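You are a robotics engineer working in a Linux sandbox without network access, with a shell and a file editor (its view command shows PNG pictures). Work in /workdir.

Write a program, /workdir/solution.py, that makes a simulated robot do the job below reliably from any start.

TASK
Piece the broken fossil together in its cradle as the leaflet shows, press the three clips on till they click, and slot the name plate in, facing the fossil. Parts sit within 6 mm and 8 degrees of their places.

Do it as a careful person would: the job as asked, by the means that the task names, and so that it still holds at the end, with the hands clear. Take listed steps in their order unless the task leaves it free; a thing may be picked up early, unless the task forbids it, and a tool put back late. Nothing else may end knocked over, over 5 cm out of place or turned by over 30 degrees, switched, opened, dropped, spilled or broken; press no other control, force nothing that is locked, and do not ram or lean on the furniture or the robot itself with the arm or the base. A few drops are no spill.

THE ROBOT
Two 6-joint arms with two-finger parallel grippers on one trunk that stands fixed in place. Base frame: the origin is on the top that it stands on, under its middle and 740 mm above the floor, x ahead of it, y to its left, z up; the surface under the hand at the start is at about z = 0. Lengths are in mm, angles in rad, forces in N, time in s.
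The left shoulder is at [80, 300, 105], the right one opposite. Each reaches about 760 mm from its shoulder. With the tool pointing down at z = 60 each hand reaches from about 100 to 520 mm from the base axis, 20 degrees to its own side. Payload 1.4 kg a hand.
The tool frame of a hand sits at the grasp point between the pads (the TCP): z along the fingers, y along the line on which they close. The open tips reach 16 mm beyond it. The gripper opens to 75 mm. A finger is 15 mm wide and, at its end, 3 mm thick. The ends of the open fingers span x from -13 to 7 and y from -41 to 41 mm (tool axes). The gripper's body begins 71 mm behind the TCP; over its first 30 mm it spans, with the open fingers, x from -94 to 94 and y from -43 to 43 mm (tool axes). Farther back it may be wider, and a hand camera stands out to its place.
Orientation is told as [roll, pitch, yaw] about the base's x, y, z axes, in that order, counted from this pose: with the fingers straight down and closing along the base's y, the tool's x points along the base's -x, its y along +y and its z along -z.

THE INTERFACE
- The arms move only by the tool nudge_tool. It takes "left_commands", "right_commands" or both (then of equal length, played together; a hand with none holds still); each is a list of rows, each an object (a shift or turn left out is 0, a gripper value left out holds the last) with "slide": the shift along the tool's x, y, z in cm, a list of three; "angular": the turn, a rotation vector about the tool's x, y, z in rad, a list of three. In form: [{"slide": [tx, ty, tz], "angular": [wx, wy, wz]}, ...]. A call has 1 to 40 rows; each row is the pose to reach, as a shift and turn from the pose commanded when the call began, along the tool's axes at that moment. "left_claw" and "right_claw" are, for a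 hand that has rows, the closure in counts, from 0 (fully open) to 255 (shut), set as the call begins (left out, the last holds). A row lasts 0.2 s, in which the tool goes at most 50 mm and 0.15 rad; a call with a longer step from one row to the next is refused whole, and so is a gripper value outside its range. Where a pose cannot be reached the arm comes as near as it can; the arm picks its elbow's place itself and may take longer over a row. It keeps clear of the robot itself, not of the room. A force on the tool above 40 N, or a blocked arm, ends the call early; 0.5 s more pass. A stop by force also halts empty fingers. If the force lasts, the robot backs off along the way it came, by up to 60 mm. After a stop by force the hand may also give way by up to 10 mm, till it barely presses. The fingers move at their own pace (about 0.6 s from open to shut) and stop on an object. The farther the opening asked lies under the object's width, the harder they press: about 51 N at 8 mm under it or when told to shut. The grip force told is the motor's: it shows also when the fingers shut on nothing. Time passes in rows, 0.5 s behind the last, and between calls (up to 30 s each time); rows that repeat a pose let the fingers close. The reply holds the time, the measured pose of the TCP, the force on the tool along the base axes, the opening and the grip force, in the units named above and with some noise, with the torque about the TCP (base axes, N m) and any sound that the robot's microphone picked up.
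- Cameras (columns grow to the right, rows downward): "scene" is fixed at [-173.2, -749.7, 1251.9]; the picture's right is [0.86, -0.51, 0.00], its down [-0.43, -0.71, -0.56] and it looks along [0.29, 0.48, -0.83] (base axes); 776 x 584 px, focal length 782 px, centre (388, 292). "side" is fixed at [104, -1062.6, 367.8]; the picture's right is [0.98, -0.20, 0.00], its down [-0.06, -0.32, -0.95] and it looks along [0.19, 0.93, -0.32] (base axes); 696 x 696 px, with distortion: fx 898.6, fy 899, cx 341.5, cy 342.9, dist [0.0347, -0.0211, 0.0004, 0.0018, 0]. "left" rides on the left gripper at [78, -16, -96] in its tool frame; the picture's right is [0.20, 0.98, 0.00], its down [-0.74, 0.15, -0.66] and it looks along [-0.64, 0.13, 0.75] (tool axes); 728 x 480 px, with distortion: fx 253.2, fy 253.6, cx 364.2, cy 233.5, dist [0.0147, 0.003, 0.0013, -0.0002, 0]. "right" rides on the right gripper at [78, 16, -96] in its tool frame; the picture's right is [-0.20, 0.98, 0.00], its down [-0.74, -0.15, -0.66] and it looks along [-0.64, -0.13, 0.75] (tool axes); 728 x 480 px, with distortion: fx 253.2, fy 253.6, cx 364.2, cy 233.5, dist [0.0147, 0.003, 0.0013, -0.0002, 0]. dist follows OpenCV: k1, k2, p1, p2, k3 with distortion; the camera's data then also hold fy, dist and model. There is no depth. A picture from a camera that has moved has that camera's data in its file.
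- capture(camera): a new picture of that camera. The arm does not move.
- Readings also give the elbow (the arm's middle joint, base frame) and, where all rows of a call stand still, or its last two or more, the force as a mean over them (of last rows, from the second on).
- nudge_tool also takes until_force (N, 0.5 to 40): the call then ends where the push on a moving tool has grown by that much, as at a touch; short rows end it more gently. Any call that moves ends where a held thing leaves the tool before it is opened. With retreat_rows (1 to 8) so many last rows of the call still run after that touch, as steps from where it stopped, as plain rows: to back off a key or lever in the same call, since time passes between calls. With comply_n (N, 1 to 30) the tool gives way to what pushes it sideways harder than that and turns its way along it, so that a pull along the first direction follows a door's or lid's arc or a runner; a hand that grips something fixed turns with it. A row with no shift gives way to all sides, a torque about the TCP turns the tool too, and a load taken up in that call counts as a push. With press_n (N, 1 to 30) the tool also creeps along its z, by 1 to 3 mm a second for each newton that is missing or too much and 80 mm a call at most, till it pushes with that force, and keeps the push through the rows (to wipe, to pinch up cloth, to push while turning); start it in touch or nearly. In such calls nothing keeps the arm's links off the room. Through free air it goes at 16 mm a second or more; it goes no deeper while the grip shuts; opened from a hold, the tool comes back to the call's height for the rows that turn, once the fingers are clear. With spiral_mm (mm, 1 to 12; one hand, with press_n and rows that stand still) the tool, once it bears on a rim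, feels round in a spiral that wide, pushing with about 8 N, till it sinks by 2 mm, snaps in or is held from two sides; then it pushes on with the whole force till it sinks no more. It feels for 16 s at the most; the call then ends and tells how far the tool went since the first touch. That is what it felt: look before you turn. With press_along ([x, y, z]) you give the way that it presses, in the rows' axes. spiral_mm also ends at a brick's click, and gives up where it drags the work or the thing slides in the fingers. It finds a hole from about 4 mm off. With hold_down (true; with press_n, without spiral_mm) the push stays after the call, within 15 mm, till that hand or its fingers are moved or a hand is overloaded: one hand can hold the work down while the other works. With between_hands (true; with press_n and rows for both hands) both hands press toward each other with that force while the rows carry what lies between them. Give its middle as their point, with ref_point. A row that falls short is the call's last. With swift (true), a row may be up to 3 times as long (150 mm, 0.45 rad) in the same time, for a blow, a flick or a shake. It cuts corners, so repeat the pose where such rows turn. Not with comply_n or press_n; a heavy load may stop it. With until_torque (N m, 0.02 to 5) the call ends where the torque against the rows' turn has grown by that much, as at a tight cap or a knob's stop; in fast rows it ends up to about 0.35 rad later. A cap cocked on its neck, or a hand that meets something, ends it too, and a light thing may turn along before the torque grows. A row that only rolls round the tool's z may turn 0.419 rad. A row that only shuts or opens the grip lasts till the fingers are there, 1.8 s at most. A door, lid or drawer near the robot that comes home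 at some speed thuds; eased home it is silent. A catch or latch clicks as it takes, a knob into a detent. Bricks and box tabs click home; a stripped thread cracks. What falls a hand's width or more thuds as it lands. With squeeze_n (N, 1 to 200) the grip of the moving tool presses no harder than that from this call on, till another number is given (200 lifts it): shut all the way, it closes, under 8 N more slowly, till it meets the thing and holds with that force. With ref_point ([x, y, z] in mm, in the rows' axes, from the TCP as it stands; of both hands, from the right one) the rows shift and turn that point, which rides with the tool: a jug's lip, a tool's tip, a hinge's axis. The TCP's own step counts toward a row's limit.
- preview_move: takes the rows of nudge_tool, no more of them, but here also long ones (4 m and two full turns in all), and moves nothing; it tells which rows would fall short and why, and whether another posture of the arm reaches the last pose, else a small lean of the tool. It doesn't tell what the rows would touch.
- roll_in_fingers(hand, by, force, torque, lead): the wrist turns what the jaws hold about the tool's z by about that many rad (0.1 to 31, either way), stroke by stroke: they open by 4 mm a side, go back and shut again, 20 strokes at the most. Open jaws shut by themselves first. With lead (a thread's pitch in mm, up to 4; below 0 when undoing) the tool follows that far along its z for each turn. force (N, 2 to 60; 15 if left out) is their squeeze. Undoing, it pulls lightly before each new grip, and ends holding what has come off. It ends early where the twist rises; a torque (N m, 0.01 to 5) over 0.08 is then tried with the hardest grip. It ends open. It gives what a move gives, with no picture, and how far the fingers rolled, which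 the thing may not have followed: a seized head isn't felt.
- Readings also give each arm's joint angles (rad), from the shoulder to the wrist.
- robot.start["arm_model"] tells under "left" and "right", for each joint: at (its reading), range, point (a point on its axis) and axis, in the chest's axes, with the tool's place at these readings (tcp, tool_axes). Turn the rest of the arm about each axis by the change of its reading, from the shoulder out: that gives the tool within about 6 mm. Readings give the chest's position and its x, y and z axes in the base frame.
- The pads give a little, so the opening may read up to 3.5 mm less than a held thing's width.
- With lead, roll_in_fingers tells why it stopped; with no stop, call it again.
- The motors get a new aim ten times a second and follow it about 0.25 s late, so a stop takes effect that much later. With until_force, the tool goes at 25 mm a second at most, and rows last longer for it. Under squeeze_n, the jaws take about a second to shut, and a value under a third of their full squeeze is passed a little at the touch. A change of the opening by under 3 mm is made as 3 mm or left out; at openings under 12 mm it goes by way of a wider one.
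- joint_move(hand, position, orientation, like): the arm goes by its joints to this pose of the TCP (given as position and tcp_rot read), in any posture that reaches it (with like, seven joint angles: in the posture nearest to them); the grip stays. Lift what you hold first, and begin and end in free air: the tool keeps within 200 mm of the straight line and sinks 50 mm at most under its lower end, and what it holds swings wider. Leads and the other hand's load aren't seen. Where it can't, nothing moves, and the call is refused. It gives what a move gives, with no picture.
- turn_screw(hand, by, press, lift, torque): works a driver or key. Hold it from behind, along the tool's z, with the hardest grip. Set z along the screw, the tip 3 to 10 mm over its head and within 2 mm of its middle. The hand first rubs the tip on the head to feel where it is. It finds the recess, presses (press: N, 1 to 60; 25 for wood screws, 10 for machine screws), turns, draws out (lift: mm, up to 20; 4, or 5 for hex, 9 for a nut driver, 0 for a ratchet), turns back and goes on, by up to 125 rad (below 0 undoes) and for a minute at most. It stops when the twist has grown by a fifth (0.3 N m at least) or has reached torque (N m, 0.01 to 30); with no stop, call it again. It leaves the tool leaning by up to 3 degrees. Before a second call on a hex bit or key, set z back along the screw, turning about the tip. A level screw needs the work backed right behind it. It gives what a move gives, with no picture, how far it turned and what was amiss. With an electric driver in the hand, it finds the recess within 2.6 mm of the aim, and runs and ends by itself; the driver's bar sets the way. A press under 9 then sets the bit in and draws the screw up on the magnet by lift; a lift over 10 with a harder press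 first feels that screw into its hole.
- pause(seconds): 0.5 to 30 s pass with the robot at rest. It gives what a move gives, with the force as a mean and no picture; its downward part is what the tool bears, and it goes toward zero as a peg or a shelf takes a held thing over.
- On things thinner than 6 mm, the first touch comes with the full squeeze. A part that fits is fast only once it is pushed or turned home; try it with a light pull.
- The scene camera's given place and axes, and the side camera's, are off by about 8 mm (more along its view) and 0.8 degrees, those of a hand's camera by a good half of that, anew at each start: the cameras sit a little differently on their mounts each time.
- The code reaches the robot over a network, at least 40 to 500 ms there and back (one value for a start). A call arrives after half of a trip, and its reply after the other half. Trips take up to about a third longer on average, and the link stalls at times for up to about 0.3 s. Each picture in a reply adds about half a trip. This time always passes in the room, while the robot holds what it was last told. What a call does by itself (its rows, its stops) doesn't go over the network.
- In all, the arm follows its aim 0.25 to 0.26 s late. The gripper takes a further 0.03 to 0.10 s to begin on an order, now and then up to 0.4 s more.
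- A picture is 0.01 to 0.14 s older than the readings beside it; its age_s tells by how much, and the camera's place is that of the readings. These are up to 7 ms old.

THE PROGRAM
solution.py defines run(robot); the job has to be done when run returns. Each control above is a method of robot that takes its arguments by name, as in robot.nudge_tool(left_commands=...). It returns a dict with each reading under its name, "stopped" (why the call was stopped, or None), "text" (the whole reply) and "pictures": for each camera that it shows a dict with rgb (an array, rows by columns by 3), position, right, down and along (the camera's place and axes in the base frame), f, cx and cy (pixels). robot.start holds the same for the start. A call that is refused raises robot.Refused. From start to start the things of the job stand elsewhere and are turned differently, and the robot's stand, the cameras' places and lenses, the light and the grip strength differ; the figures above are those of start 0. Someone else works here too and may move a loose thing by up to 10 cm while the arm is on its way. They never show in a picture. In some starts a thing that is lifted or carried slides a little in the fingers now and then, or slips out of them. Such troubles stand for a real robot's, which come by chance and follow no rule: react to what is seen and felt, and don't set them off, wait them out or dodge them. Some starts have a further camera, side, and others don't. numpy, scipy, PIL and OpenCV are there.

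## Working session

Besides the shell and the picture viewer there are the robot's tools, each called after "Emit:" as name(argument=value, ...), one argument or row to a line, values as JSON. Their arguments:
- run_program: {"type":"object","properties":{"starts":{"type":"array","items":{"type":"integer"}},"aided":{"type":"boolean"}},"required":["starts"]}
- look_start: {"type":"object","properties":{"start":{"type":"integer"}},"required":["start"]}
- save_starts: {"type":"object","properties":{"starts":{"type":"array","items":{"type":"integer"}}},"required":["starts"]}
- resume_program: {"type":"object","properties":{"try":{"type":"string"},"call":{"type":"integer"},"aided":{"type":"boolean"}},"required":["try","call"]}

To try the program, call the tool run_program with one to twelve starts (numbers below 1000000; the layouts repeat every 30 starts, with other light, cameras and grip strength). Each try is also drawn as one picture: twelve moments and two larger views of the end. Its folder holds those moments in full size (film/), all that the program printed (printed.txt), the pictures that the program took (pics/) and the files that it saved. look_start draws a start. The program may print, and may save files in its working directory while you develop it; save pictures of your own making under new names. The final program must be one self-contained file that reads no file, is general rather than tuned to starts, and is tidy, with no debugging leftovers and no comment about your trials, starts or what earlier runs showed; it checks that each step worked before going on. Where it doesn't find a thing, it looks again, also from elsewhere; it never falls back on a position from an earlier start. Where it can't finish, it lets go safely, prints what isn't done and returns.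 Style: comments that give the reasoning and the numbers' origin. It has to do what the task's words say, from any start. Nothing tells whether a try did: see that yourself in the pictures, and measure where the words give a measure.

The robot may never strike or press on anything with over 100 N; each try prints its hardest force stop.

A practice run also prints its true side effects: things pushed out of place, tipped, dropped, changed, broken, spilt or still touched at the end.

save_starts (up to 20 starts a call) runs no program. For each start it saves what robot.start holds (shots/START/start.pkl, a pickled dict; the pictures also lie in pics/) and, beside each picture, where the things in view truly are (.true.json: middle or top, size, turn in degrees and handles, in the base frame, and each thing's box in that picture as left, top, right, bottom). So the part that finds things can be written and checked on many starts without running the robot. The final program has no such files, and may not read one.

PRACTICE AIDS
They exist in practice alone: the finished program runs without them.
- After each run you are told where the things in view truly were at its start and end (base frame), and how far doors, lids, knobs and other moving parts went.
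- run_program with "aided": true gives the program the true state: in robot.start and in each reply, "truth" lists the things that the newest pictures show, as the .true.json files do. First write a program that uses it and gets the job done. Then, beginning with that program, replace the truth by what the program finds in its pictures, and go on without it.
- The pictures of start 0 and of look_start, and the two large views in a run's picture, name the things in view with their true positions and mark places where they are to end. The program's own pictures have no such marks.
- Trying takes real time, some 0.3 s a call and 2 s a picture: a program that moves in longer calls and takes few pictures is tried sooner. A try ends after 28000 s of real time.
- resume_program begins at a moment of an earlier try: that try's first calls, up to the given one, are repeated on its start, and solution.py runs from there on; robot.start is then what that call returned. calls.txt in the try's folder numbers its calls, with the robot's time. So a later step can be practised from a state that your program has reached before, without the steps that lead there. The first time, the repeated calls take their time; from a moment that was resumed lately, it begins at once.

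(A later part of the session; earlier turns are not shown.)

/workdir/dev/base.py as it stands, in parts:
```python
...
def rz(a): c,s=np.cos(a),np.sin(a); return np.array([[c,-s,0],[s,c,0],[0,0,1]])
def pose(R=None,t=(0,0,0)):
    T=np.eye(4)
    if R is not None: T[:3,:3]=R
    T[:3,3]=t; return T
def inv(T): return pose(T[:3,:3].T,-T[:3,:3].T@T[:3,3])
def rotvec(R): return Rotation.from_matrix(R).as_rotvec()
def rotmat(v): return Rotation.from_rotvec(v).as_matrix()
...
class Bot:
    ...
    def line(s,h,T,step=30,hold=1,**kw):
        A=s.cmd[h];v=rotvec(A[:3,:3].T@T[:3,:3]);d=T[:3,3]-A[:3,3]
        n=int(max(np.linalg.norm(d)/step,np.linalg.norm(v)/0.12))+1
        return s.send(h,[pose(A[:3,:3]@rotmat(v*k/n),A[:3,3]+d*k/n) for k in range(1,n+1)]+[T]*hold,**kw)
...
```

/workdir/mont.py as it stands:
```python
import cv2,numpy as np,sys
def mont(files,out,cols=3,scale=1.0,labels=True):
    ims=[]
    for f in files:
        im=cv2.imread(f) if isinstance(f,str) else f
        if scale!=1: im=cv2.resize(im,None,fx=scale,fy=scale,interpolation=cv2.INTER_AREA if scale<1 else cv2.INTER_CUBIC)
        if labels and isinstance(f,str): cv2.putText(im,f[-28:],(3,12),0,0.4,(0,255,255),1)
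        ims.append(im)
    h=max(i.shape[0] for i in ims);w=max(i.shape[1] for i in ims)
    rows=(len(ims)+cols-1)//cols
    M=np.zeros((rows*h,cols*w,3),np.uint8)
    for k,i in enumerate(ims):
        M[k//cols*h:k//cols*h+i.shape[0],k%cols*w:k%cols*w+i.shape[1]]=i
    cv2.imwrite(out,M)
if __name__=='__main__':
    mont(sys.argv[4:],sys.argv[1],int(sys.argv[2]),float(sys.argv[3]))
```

View /workdir/v/a.png

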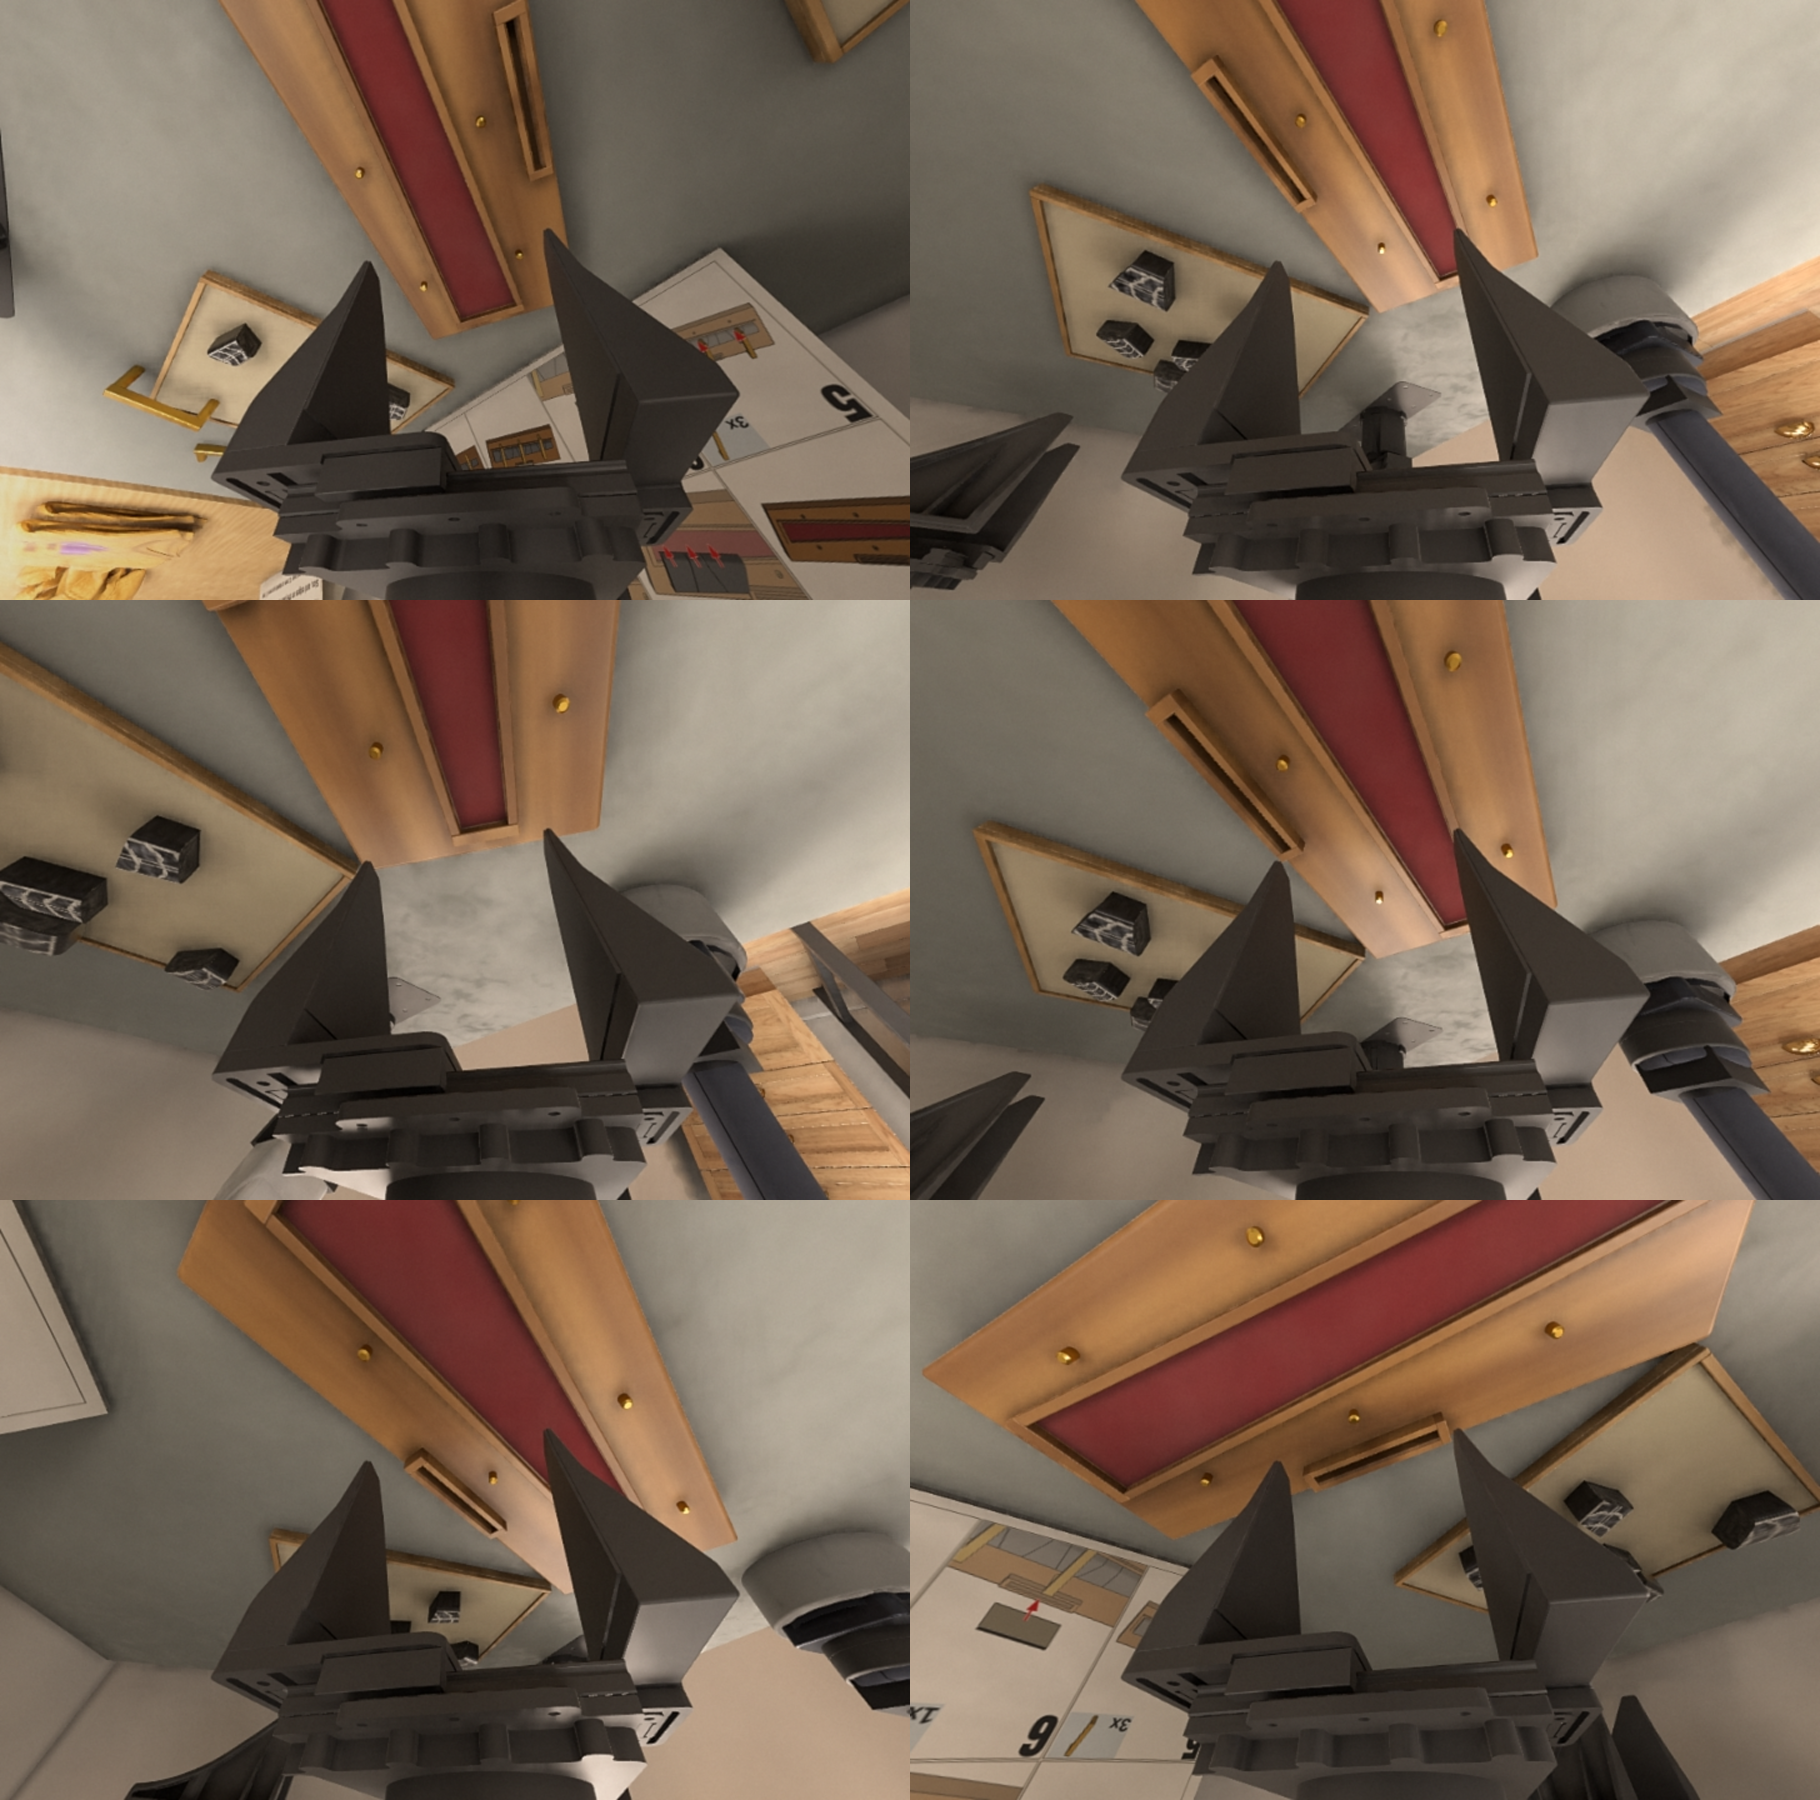

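```bash
cd /workdir && cat > t2.py <<'E'
import sys;sys.path.insert(0,'dev')
from base import *
from mont import mont
d=pickle.load(open('runs/005_start0/log.pkl','rb'))
ims=[p['pic']['rgb'][:,:,::-1].copy() for p in d['pics']]
def crop(i,k=2):
    im=cv2.resize(ims[i][10:210,250:480],None,fx=k,fy=k,interpolation=cv2.INTER_CUBIC);cv2.putText(im,str(i),(3,15),0,0.6,(0,255,255),1);return im
mont([crop(i,1.6) for i in (33,34,12,13,36,37,39,40,15,16,42,43,45,46,18,19,48,49,50,47)],'v/a.png',5,1)
mont([crop(i,2) for i in range(21,33)],'v/b.png',4,1)
E
python3 t2.py
```

```text
(no output)
```

View /workdir/v/a.png

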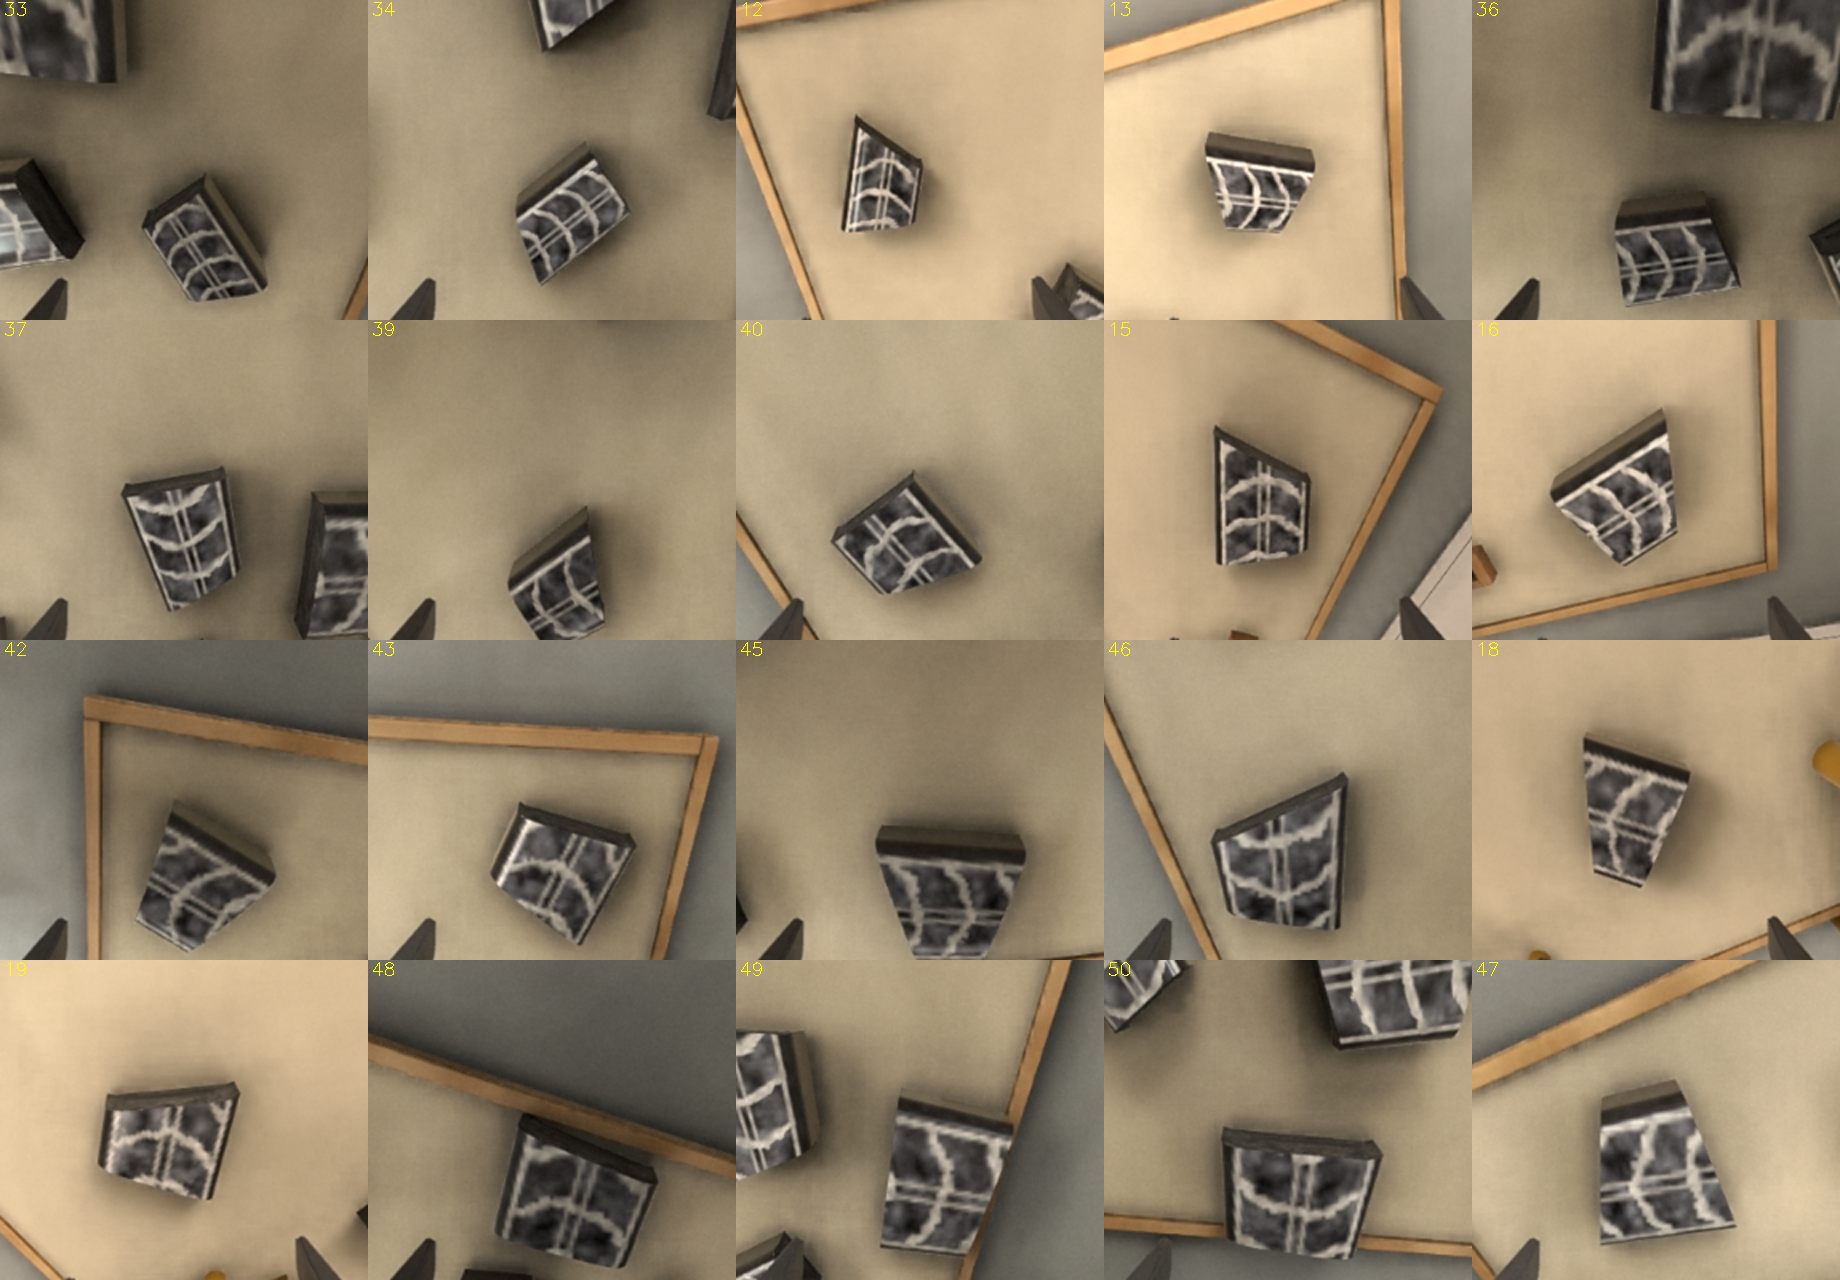

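View /workdir/v/b.png

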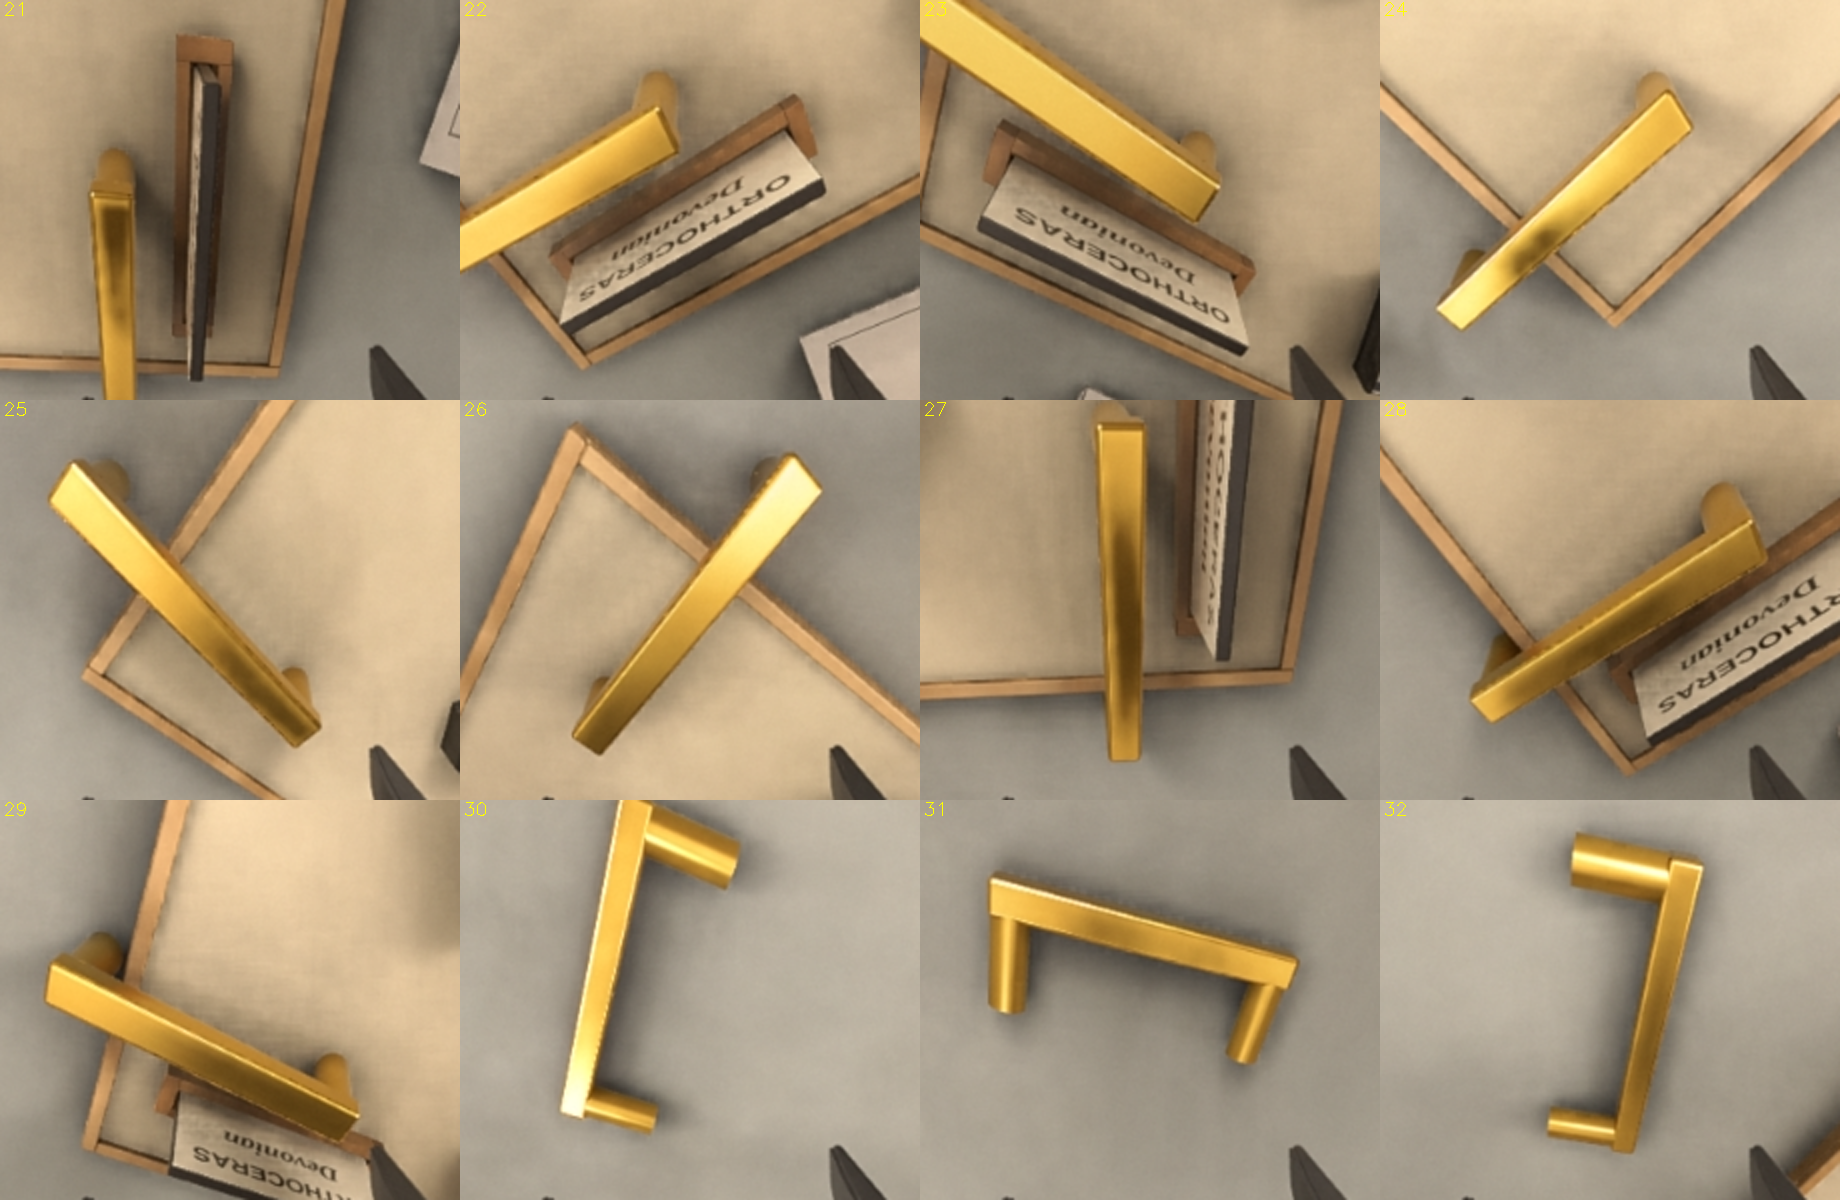

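```bash
cd /workdir && cat > dev/cam0.py <<'E'
from base import *
class Cam:
    def __init__(s,p):
        s.rgb=p['rgb'];s.f=p['f'];s.fy=p.get('fy',p['f']);s.cx=p['cx'];s.cy=p['cy'];s.dist=np.array(p.get('dist',np.zeros(5)),float)
        R=np.c_[p['right'],p['down'],p['along']];u,_,v=np.linalg.svd(R);s.T=pose(u@v,p['position'])
    def pix(s,Pc):
        x=Pc[...,0]/Pc[...,2];y=Pc[...,1]/Pc[...,2];k1,k2,p1,p2,k3=s.dist;r=x*x+y*y;g=1+r*(k1+r*(k2+r*k3))
        return np.stack([s.cx+s.f*(x*g+2*p1*x*y+p2*(r+2*x*x)),s.cy+s.fy*(y*g+p1*(r+2*y*y)+2*p2*x*y)],-1)
    def rays(s,uv):
        K=np.array([[s.f,0,s.cx],[0,s.fy,s.cy],[0,0,1]]);n=cv2.undistortPoints(np.array(uv,float).reshape(-1,1,2),K,s.dist).reshape(-1,2)
        return np.c_[n,np.ones(len(n))]
def app(T,P): return np.asarray(P,float)@T[:3,:3].T+T[:3,3]
def rect(cam,Tco,z,xr,yr,k):
    X,Y=np.meshgrid(np.arange(xr[0],xr[1],1/k),np.arange(yr[1],yr[0],-1/k))
    Pc=app(Tco,np.stack([X,Y,X*0+z],-1));uv=cam.pix(Pc).astype(np.float32);uv[Pc[...,2]<5]=-10
    return cv2.remap(cam.rgb[:,:,::-1],uv[...,0],uv[...,1],cv2.INTER_CUBIC)
E
cat > t3.py <<'E'
import sys;sys.path.insert(0,'dev')
from cam0 import *
from mont import mont
d=pickle.load(open('runs/005_start0/log.pkl','rb'))
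C=pose(rz(np.radians(-32)),[295,-56,0]);o=[]
for i in (0,1,2,4,7,10):
    c=Cam(d['pics'][i]['pic']);im=rect(c,inv(c.T)@C,24,(-180,180),(-80,80),2)
    for x in range(-150,151,50): cv2.line(im,(int((x+180)*2),0),(int((x+180)*2),8),(255,255,0),1)
    cv2.rectangle(im,(44,28),(676,292),(0,255,0),1);o.append(im)
mont(o,'v/a.png',2,1)
print([t for t in d['pics'][51]['truth'] if 'leaf' in t['name']])
E
python3 t3.py
```

```text
[]
```

View /workdir/v/a.png

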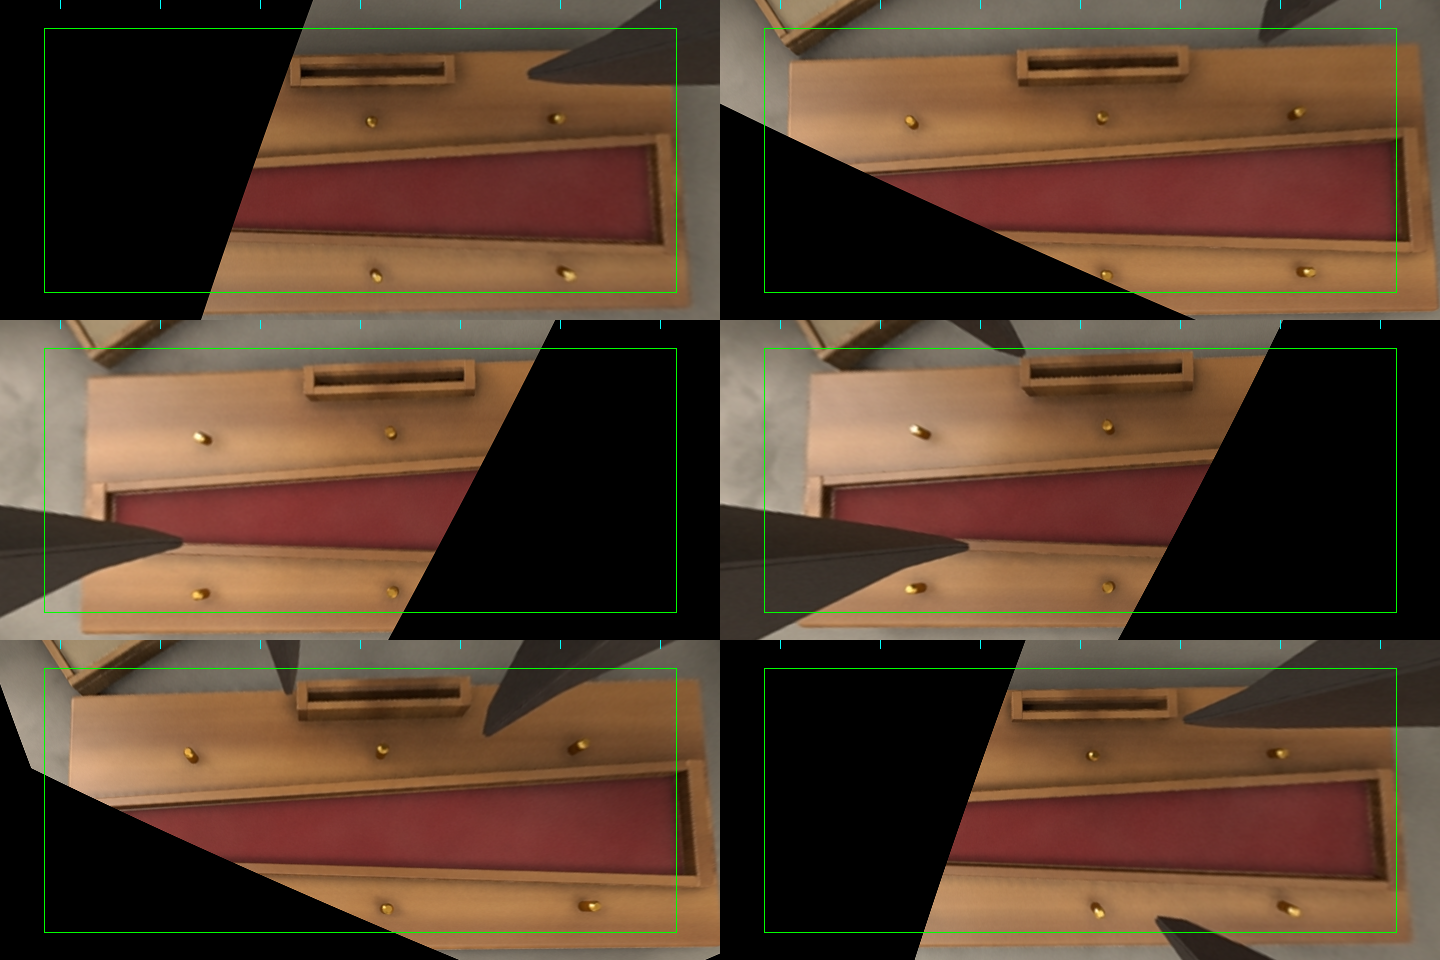

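```bash
cd /workdir && cat > dev/edge0.py <<'E'
from cam0 import *
from scipy.optimize import least_squares
def prism(bottom,top,smooth=False):
    """convex solid between two polygons with equal vertex counts (counter-clockwise seen from the top's side)"""
    b=np.array(bottom,float);t=np.array(top,float);n=len(b);V=np.r_[b,t];c=V.mean(0)
    F=[list(range(n)),list(range(n,2*n))]+[[i,(i+1)%n,n+(i+1)%n,n+i] for i in range(n)]
    N=[]
    for f in F:
        p=V[f];v=np.cross(p-p.mean(0),np.roll(p,-1,0)-p.mean(0)).sum(0);v/=np.linalg.norm(v)
        N.append(v if v@(p.mean(0)-c)>0 else -v)
    N=np.array(N);D=np.array([N[k]@V[f].mean(0) for k,f in enumerate(F)])
    E=[]
    for i in range(n):
        j=(i+1)%n
        E+=[(i,j,0,2+i,0),(n+i,n+j,1,2+i,0),(i,n+i,2+i,2+(i-1)%n,smooth)]
    return dict(V=V,N=N,D=D,E=E)
def slab(poly,z0,z1,smooth=False):
    p=np.array(poly,float);return prism(np.c_[p,np.full(len(p),z0)],np.c_[p,np.full(len(p),z1)],smooth)
def box(x0,x1,y0,y1,z0,z1): return slab([(x0,y0),(x1,y0),(x1,y1),(x0,y1)],z0,z1)
def cyl(x,y,r,z0,z1,n=12):
    a=np.arange(n)*2*np.pi/n;return slab(np.c_[x+r*np.cos(a),y+r*np.sin(a)],z0,z1,True)
def samples(solids,step):
    S=[]
    for k,s in enumerate(solids):
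        for e,(i,j,f,g,sm) in enumerate(s['E']):
            L=np.linalg.norm(s['V'][i]-s['V'][j]);n=max(1,int(L/step))
            for t in (np.arange(n)+.5)/n: S.append((k,e,i,j,f,g,sm,t))
    return np.array(S)
def points(solids,S):
    off=np.cumsum([0]+[len(s['V']) for s in solids]);V=np.concatenate([s['V'] for s in solids]);k=S[:,0].astype(int)
    A=V[off[k]+S[:,2].astype(int)];B=V[off[k]+S[:,3].astype(int)]
    return A+(B-A)*S[:,7:8],(B-A)/np.linalg.norm(B-A,axis=1)[:,None]
def hidden(P,eye,solids,eps=0.15):
    h=np.zeros(len(P),bool);d=eye-P
    for s in solids:
        num=s['D']-eps-P@s['N'].T;den=d@s['N'].T
        with np.errstate(divide='ignore',invalid='ignore'): t=num/den
        lo=np.where(den<0,t,0).max(1);hi=np.where(den>0,t,1).min(1)
        h|=np.maximum(lo,0)<np.minimum(hi,1)
    return h
def visible(solids,S,eye):
    P,_=points(solids,S);off=np.cumsum([0]+[len(s['N']) for s in solids]);N=np.concatenate([s['N'] for s in solids]);k=S[:,0].astype(int)
    d=eye-P;d/=np.linalg.norm(d,axis=1)[:,None]
    n1=N[off[k]+S[:,4].astype(int)];n2=N[off[k]+S[:,5].astype(int)]
    a=(n1*d).sum(1);b=(n2*d).sum(1)
    v=np.where(S[:,6]>0,(a>0)!=(b>0),(a>0)|(b>0))
    # step off the edge onto each visible face: a face buried in a neighbour makes no edge
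    v&=~hidden(P,eye,solids)
    for n,f in((n1,a),(n2,b)):
        Q=P+0.3*n;inside=np.zeros(len(P),bool)
        for s in solids: inside|=(Q@s['N'].T-s['D']).max(1)<0.01
        if n is n1: i1=inside
        else: i2=inside
    return v,a,b,i1,i2
def search(img,uv,nrm,R,fn=None):
    s=np.arange(-R-2,R+2.01,.5);tan=np.c_[-nrm[:,1],nrm[:,0]];prof=0
    for w in(-1.2,0,1.2):
        q=(uv[:,None]+s[None,:,None]*nrm[:,None]+w*tan[:,None]).astype(np.float32)
        prof=prof+cv2.remap(img,q[...,0],q[...,1],cv2.INTER_LINEAR,borderMode=cv2.BORDER_REPLICATE)/3
    g=prof[:,3:]-prof[:,:-3];s=(s[3:]+s[:-3])/2
    g=np.linalg.norm(g,axis=2) if g.ndim==3 else abs(g)
    pk=(g[:,1:-1]>=g[:,:-2])&(g[:,1:-1]>g[:,2:])
    sc=np.where(pk,np.sqrt(g[:,1:-1])*np.exp(-.5*(s[1:-1]/(R*.7))**2),0);k=sc.argmax(1)+1;i=np.arange(len(k))
    a,b,c=g[i,k-1],g[i,k],g[i,k+1]
    return s[k]+.25*(a-c)/np.minimum(a-2*b+c,-1e-9),np.where(sc.max(1)>0,b,0)
def gripmask(h):
    m=np.zeros((480,728),np.uint8)
    P=np.array([(291,200),(303,210),(318,338),(365,345),(372,362),(468,358),(428,178),(445,178),(470,220),(570,278),(600,315),(555,410),(520,480),(200,480),(160,380),(195,305),(260,250)])
    if h=='left': P=np.c_[728-P[:,0],P[:,1]]
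    cv2.fillPoly(m,[P],1);return cv2.dilate(m,np.ones((15,15)))>0
def measure(cam,img,Tco,solids,S,R,mask,thr,sel=None):
    eye=inv(Tco)[:3,3];v,a,b,i1,i2=visible(solids,S,eye);P,Tn=points(solids,S);Pc=app(Tco,P)
    v&=Pc[:,2]>20;Pc[~v]=[0,0,1];v&=np.hypot(Pc[:,0],Pc[:,1])<2*Pc[:,2]
    if sel is not None: v&=sel
    uv=cam.pix(Pc);v&=(uv[:,0]>4)&(uv[:,0]<723)&(uv[:,1]>4)&(uv[:,1]<475)
    i=np.where(v)[0];i=i[~mask[uv[i,1].astype(int),uv[i,0].astype(int)]]
    if len(i)==0: return i,np.zeros((0,2)),np.zeros((0,2))
    t=cam.pix(Pc[i]+Tn[i]@Tco[:3,:3].T)-uv[i];t/=np.linalg.norm(t,axis=1)[:,None]+1e-9;n=np.c_[-t[:,1],t[:,0]]
    o,g=search(img,uv[i],n,R);k=g>thr
    return i[k],(uv[i]+o[:,None]*n)[k],n[k]
def delta(x): return pose(rotmat(x[:3]),x[3:6])
def logimg(rgb): return np.log(cv2.GaussianBlur(rgb.astype(np.float32),(0,0),.6)+12)
def draw(cam,Tco,solids,S,k=2,im=None,col=(0,255,0)):
    if im is None: im=cv2.resize(cam.rgb[:,:,::-1],None,fx=k,fy=k,interpolation=cv2.INTER_CUBIC)
    v=visible(solids,S,inv(Tco)[:3,3])[0];Pc=app(Tco,points(solids,S)[0][v]);Pc=Pc[(Pc[:,2]>20)&(np.hypot(Pc[:,0],Pc[:,1])<2*Pc[:,2])]
    for u in cam.pix(Pc): cv2.circle(im,tuple(np.round((u+.5)*k-.5).astype(int).tolist()),0 if k<3 else 1,col,-1)
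    return im
E
cat > dev/cr0.py <<'E'
from edge0 import *
PN=dict(zd=22,zf=22.5,zr=28,y0=-7,xa=-138,xb=138,wa=13,wb=25.5,rw=5,re=5,s0=-96,s1=-2,s2=93,sy=38,sr=2.5,sz=29,lx=-2,ly=57,lw=2.5,ll=36,low=6.5,lol=41,lz=35,X=158,Y=66)
def cradle(p):
    p=type('p',(),p);y0=p.y0
    w=lambda x:p.wa+(p.wb-p.wa)*(x-p.xa)/(p.xb-p.xa)
    S=[box(-p.X,p.X,-p.Y,p.Y,0,p.zd)]
    for s in(1,-1): S.append(slab([(p.xa,y0+s*p.wa),(p.xb,y0+s*p.wb),(p.xb,y0+s*(p.wb+p.rw)),(p.xa,y0+s*(p.wa+p.rw))],p.zd,p.zr))
    S.append(box(p.xa-p.re,p.xa,y0-p.wa-p.rw,y0+p.wa+p.rw,p.zd,p.zr));S.append(box(p.xb,p.xb+p.re,y0-p.wb-p.rw,y0+p.wb+p.rw,p.zd,p.zr))
    for x in(p.s0,p.s1,p.s2):
        for s in(1,-1): S.append(cyl(x,y0+s*p.sy,p.sr,p.zd,p.sz))
    for s in(1,-1):
        S.append(box(p.lx-p.ll,p.lx+p.ll,p.ly+s*p.lw,p.ly+s*p.low,p.zd,p.lz));S.append(box(p.lx+s*p.ll,p.lx+s*p.lol,p.ly-p.low,p.ly+p.low,p.zd,p.lz))
    return S
E
cat > t4.py <<'E'
import sys;sys.path.insert(0,'dev')
from cr0 import *
from mont import mont
d=pickle.load(open('runs/005_start0/log.pkl','rb'))
C=pose(rz(np.radians(-32)),[295,-56,0]);cams=[Cam(d['pics'][i]['pic']) for i in range(12)]
# first guess: studs found as yellow blobs, matched to the nearest predicted stud
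p=dict(PN);sol=cradle(p);S=samples(sol,3);mask=gripmask('right');Ts=[]
ST=np.array([(x,p['y0']+s*p['sy'],27) for x in(p['s0'],p['s1'],p['s2']) for s in(1,-1)],float)
for c in cams:
    T=inv(c.T)@C@pose(None,[12,-11,0]);r=c.rgb.astype(float)+1
    m=((r[...,2]/r[...,1]<.42)&(r[...,1]/r[...,0]>.55)&~mask).astype(np.uint8)
    n,l,st,ce=cv2.connectedComponentsWithStats(cv2.dilate(m,np.ones((3,3))));ce=ce[1:][st[1:,4]>12]
    uv=c.pix(app(T,ST));D=np.linalg.norm(uv[:,None]-ce[None],axis=2);k=D.argmin(1);ok=D.min(1)<25
    f=lambda x:np.r_[(c.pix(app(T@delta(x),ST[ok]))-ce[k[ok]]).ravel(),x[:3]/.04,x[3:]/10]
    T=T@delta(least_squares(f,np.zeros(6),loss='soft_l1').x);Ts.append(T);print(ok.sum(),end=' ')
names=[k for k in p if k not in('X','Y','zf','lz')]
imgs=[logimg(c.rgb) for c in cams]
for it,R in enumerate((8,8,6,6,5,4,4,3,3,2.5,2,2,2)):
    sol=cradle(p);M=[measure(c,im,T,sol,S,R,mask,.06) for c,im,T in zip(cams,imgs,Ts)]
    def f(x):
        q=dict(p)
        for n,v in zip(names,x): q[n]+=v
        P=points(cradle(q),S)[0];x2=x[len(names):].reshape(-1,6)
        return np.concatenate([((c.pix(app(T@delta(e),P[m[0]]))-m[1])*m[2]).sum(1) for c,T,e,m in zip(cams,Ts,x2,M)]+[x[:len(names)]*.3])
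    r=least_squares(f,np.zeros(len(names)+72),loss='cauchy',f_scale=R/5,x_scale=np.r_[np.ones(len(names)),np.tile([.01]*3+[1]*3,12)],max_nfev=5);x=r.x
    for n,v in zip(names,x): p[n]+=v
    Ts=[T@delta(e) for T,e in zip(Ts,x[len(names):].reshape(-1,6))]
    print(R,np.median(abs(r.fun)),len(r.fun))
print({k:round(float(v),2) for k,v in p.items()})
pickle.dump((p,Ts),open('cr.pkl','wb'))
for c,T in zip(cams,Ts):
    E=C@inv(T);print(np.degrees(rotvec(E[:3,:3]@c.T[:3,:3].T)),E[:3,3]-c.T[:3,3])
sol=cradle(p);S=samples(sol,1.5)
mont([draw(cams[i],Ts[i],sol,S)[:560,:1456] for i in (4,7)],'v/a.png',1,1)
E
time python3 t4.py
```

```text
4 5 4 2 4 5 5 5 3 4 4 3 8 0.5754111380708122 9060
8 0.410786738079438 9163
6 0.34253822923804317 9251
6 0.3294694106007102 8886
5 0.332654332320784 9239
4 0.28640861608316287 9256
4 0.28543118774785003 9220
3 0.26804143168994427 9079
3 0.2709296373945403 9446
2.5 0.26512174337672134 9395
2 0.24972651654361275 9320
2 0.2504056961942644 9330
2 0.24888526154969146 9331
{'zd': 24.25, 'zf': 22.5, 'zr': 24.34, 'y0': -7.65, 'xa': -144.8, 'xb': 145.78, 'wa': 12.89, 'wb': 25.86, 'rw': 4.91, 're': -0.01, 's0': -94.69, 's1': 0.14, 's2': 95.73, 'sy': 39.65, 'sr': 1.51, 'sz': 24.27, 'lx': 0.44, 'ly': 53.43, 'lw': 2.21, 'll': 35.98, 'low': 2.22, 'lol': 41.2, 'lz': 35.0, 'X': 158.0, 'Y': 66.0}
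[ 1.111  0.497 -1.061] [ 3.776 10.966  7.577]
[ 4.68  -1.54  -1.047] [-8.973 -0.44  -4.777]
[ 4.464  0.637 -1.049] [-7.846  0.346 -6.495]
[ 3.367  1.57  -0.805] [-9.011  3.26  -6.079]
[ 5.407 -0.284 -0.506] [-10.614  -1.409  -7.343]
[ 6.173 -1.846 -0.626] [-9.42  -5.122 -7.443]
[ 5.481 -0.99  -0.897] [-13.369   0.115  -7.338]
[ 5.89  -2.077 -0.686] [-10.172  -3.093  -6.627]
[ 4.834 -1.924 -0.513] [-5.6   -3.072 -3.74 ]
[ 0.659  1.081 -0.893] [-3.391 13.661  4.103]
[ 0.584  0.739 -0.786] [ 1.941 10.565  5.129]
[ 0.453  0.615 -0.945] [6.471 6.867 4.726]
real	1m11.458s
user	1m22.366s
sys	0m0.394s
```

View /workdir/v/a.png

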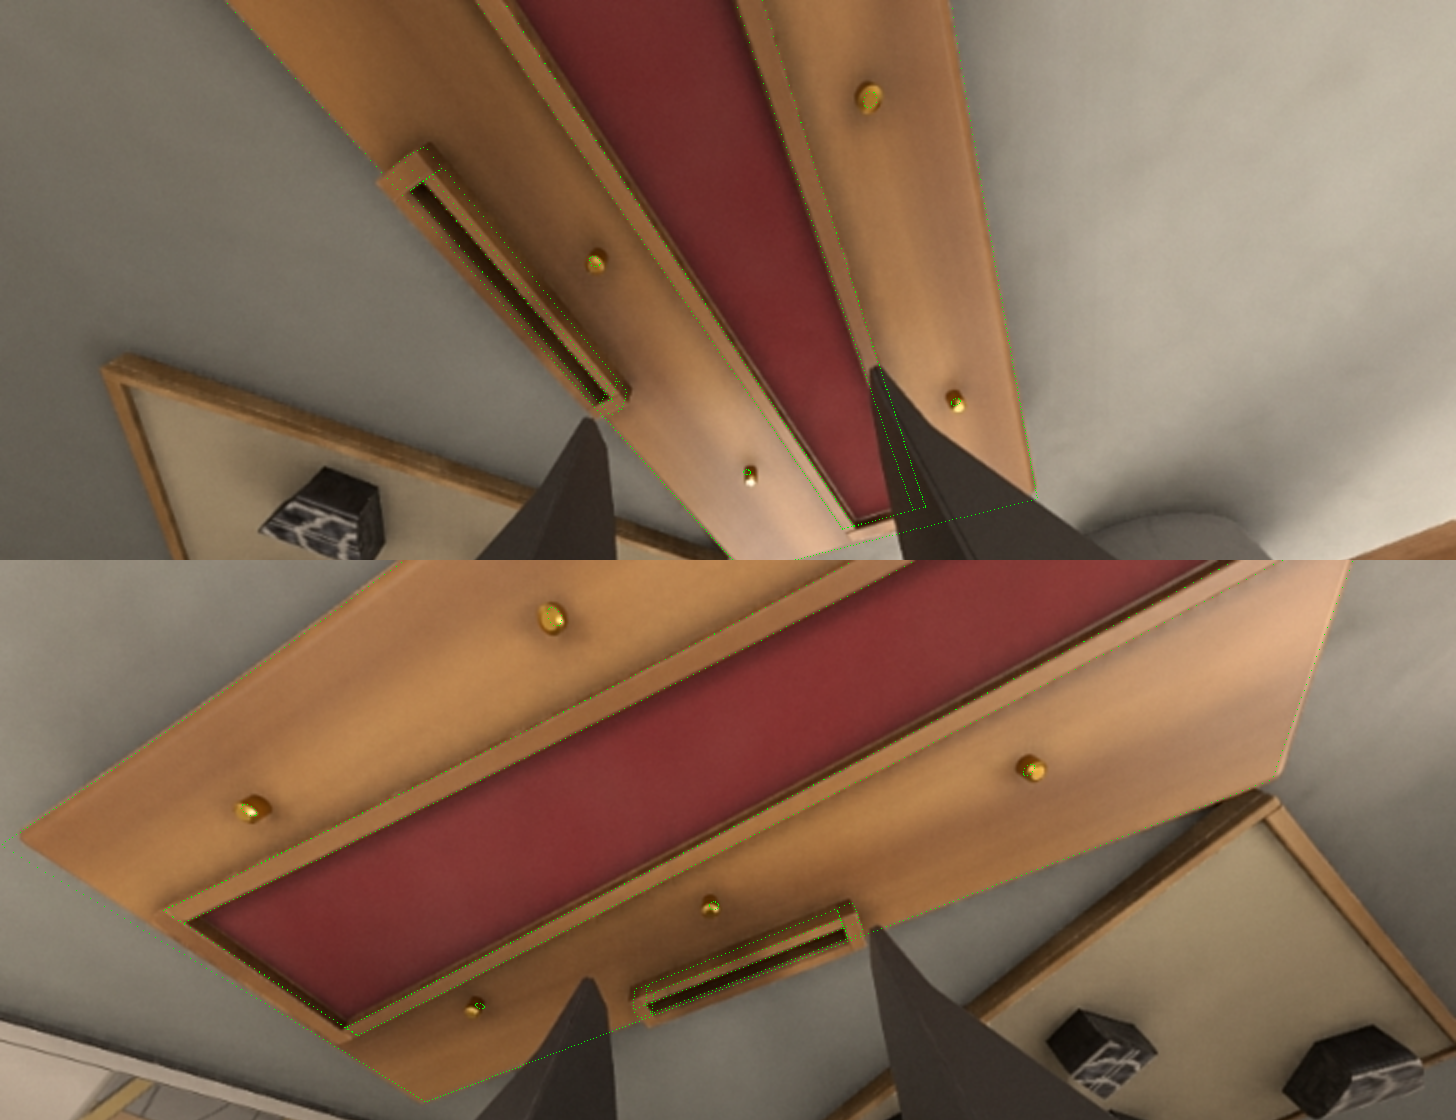

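```bash
cd /workdir && cat > zoom.py <<'E'
import cv2,numpy as np
def zoom(rgb,x0,y0,w,h,k,tag='',gain=1.0):
    im=rgb[y0:y0+h,x0:x0+w,::-1].astype(np.float32)*gain
    im=cv2.resize(np.clip(im,0,255).astype(np.uint8),None,fx=k,fy=k,interpolation=cv2.INTER_CUBIC)
    for x in range((x0+9)//10*10,x0+w,10):
        u=int((x-x0+.5)*k);cv2.line(im,(u,0),(u,6),(255,255,0),1)
        if x%20==0: cv2.putText(im,str(x),(u-12,18),0,0.4,(255,255,0),1)
    for y in range((y0+9)//10*10,y0+h,10):
        u=int((y-y0+.5)*k);cv2.line(im,(0,u),(6,u),(255,255,0),1)
        if y%20==0: cv2.putText(im,str(y),(8,u+4),0,0.4,(255,255,0),1)
    cv2.putText(im,tag,(im.shape[1]-60,im.shape[0]-6),0,0.6,(0,255,255),1)
    return im
E
cat > t5.py <<'E'
import pickle
from zoom import *
from mont import mont
d=pickle.load(open('runs/005_start0/log.pkl','rb'));I=[p['pic']['rgb'] for p in d['pics']]
s=d['start']['pictures']['side']['rgb']
mont([zoom(I[7],70,160,120,80,6,'7',1.3),zoom(I[7],310,160,120,80,6,'7',1.3),zoom(I[3],340,140,120,80,6,'3',1.3),zoom(s,360,320,120,80,6,'side',1.5)],'v/a.png',2,1)
E
python3 t5.py
```

```text
(no output)
```

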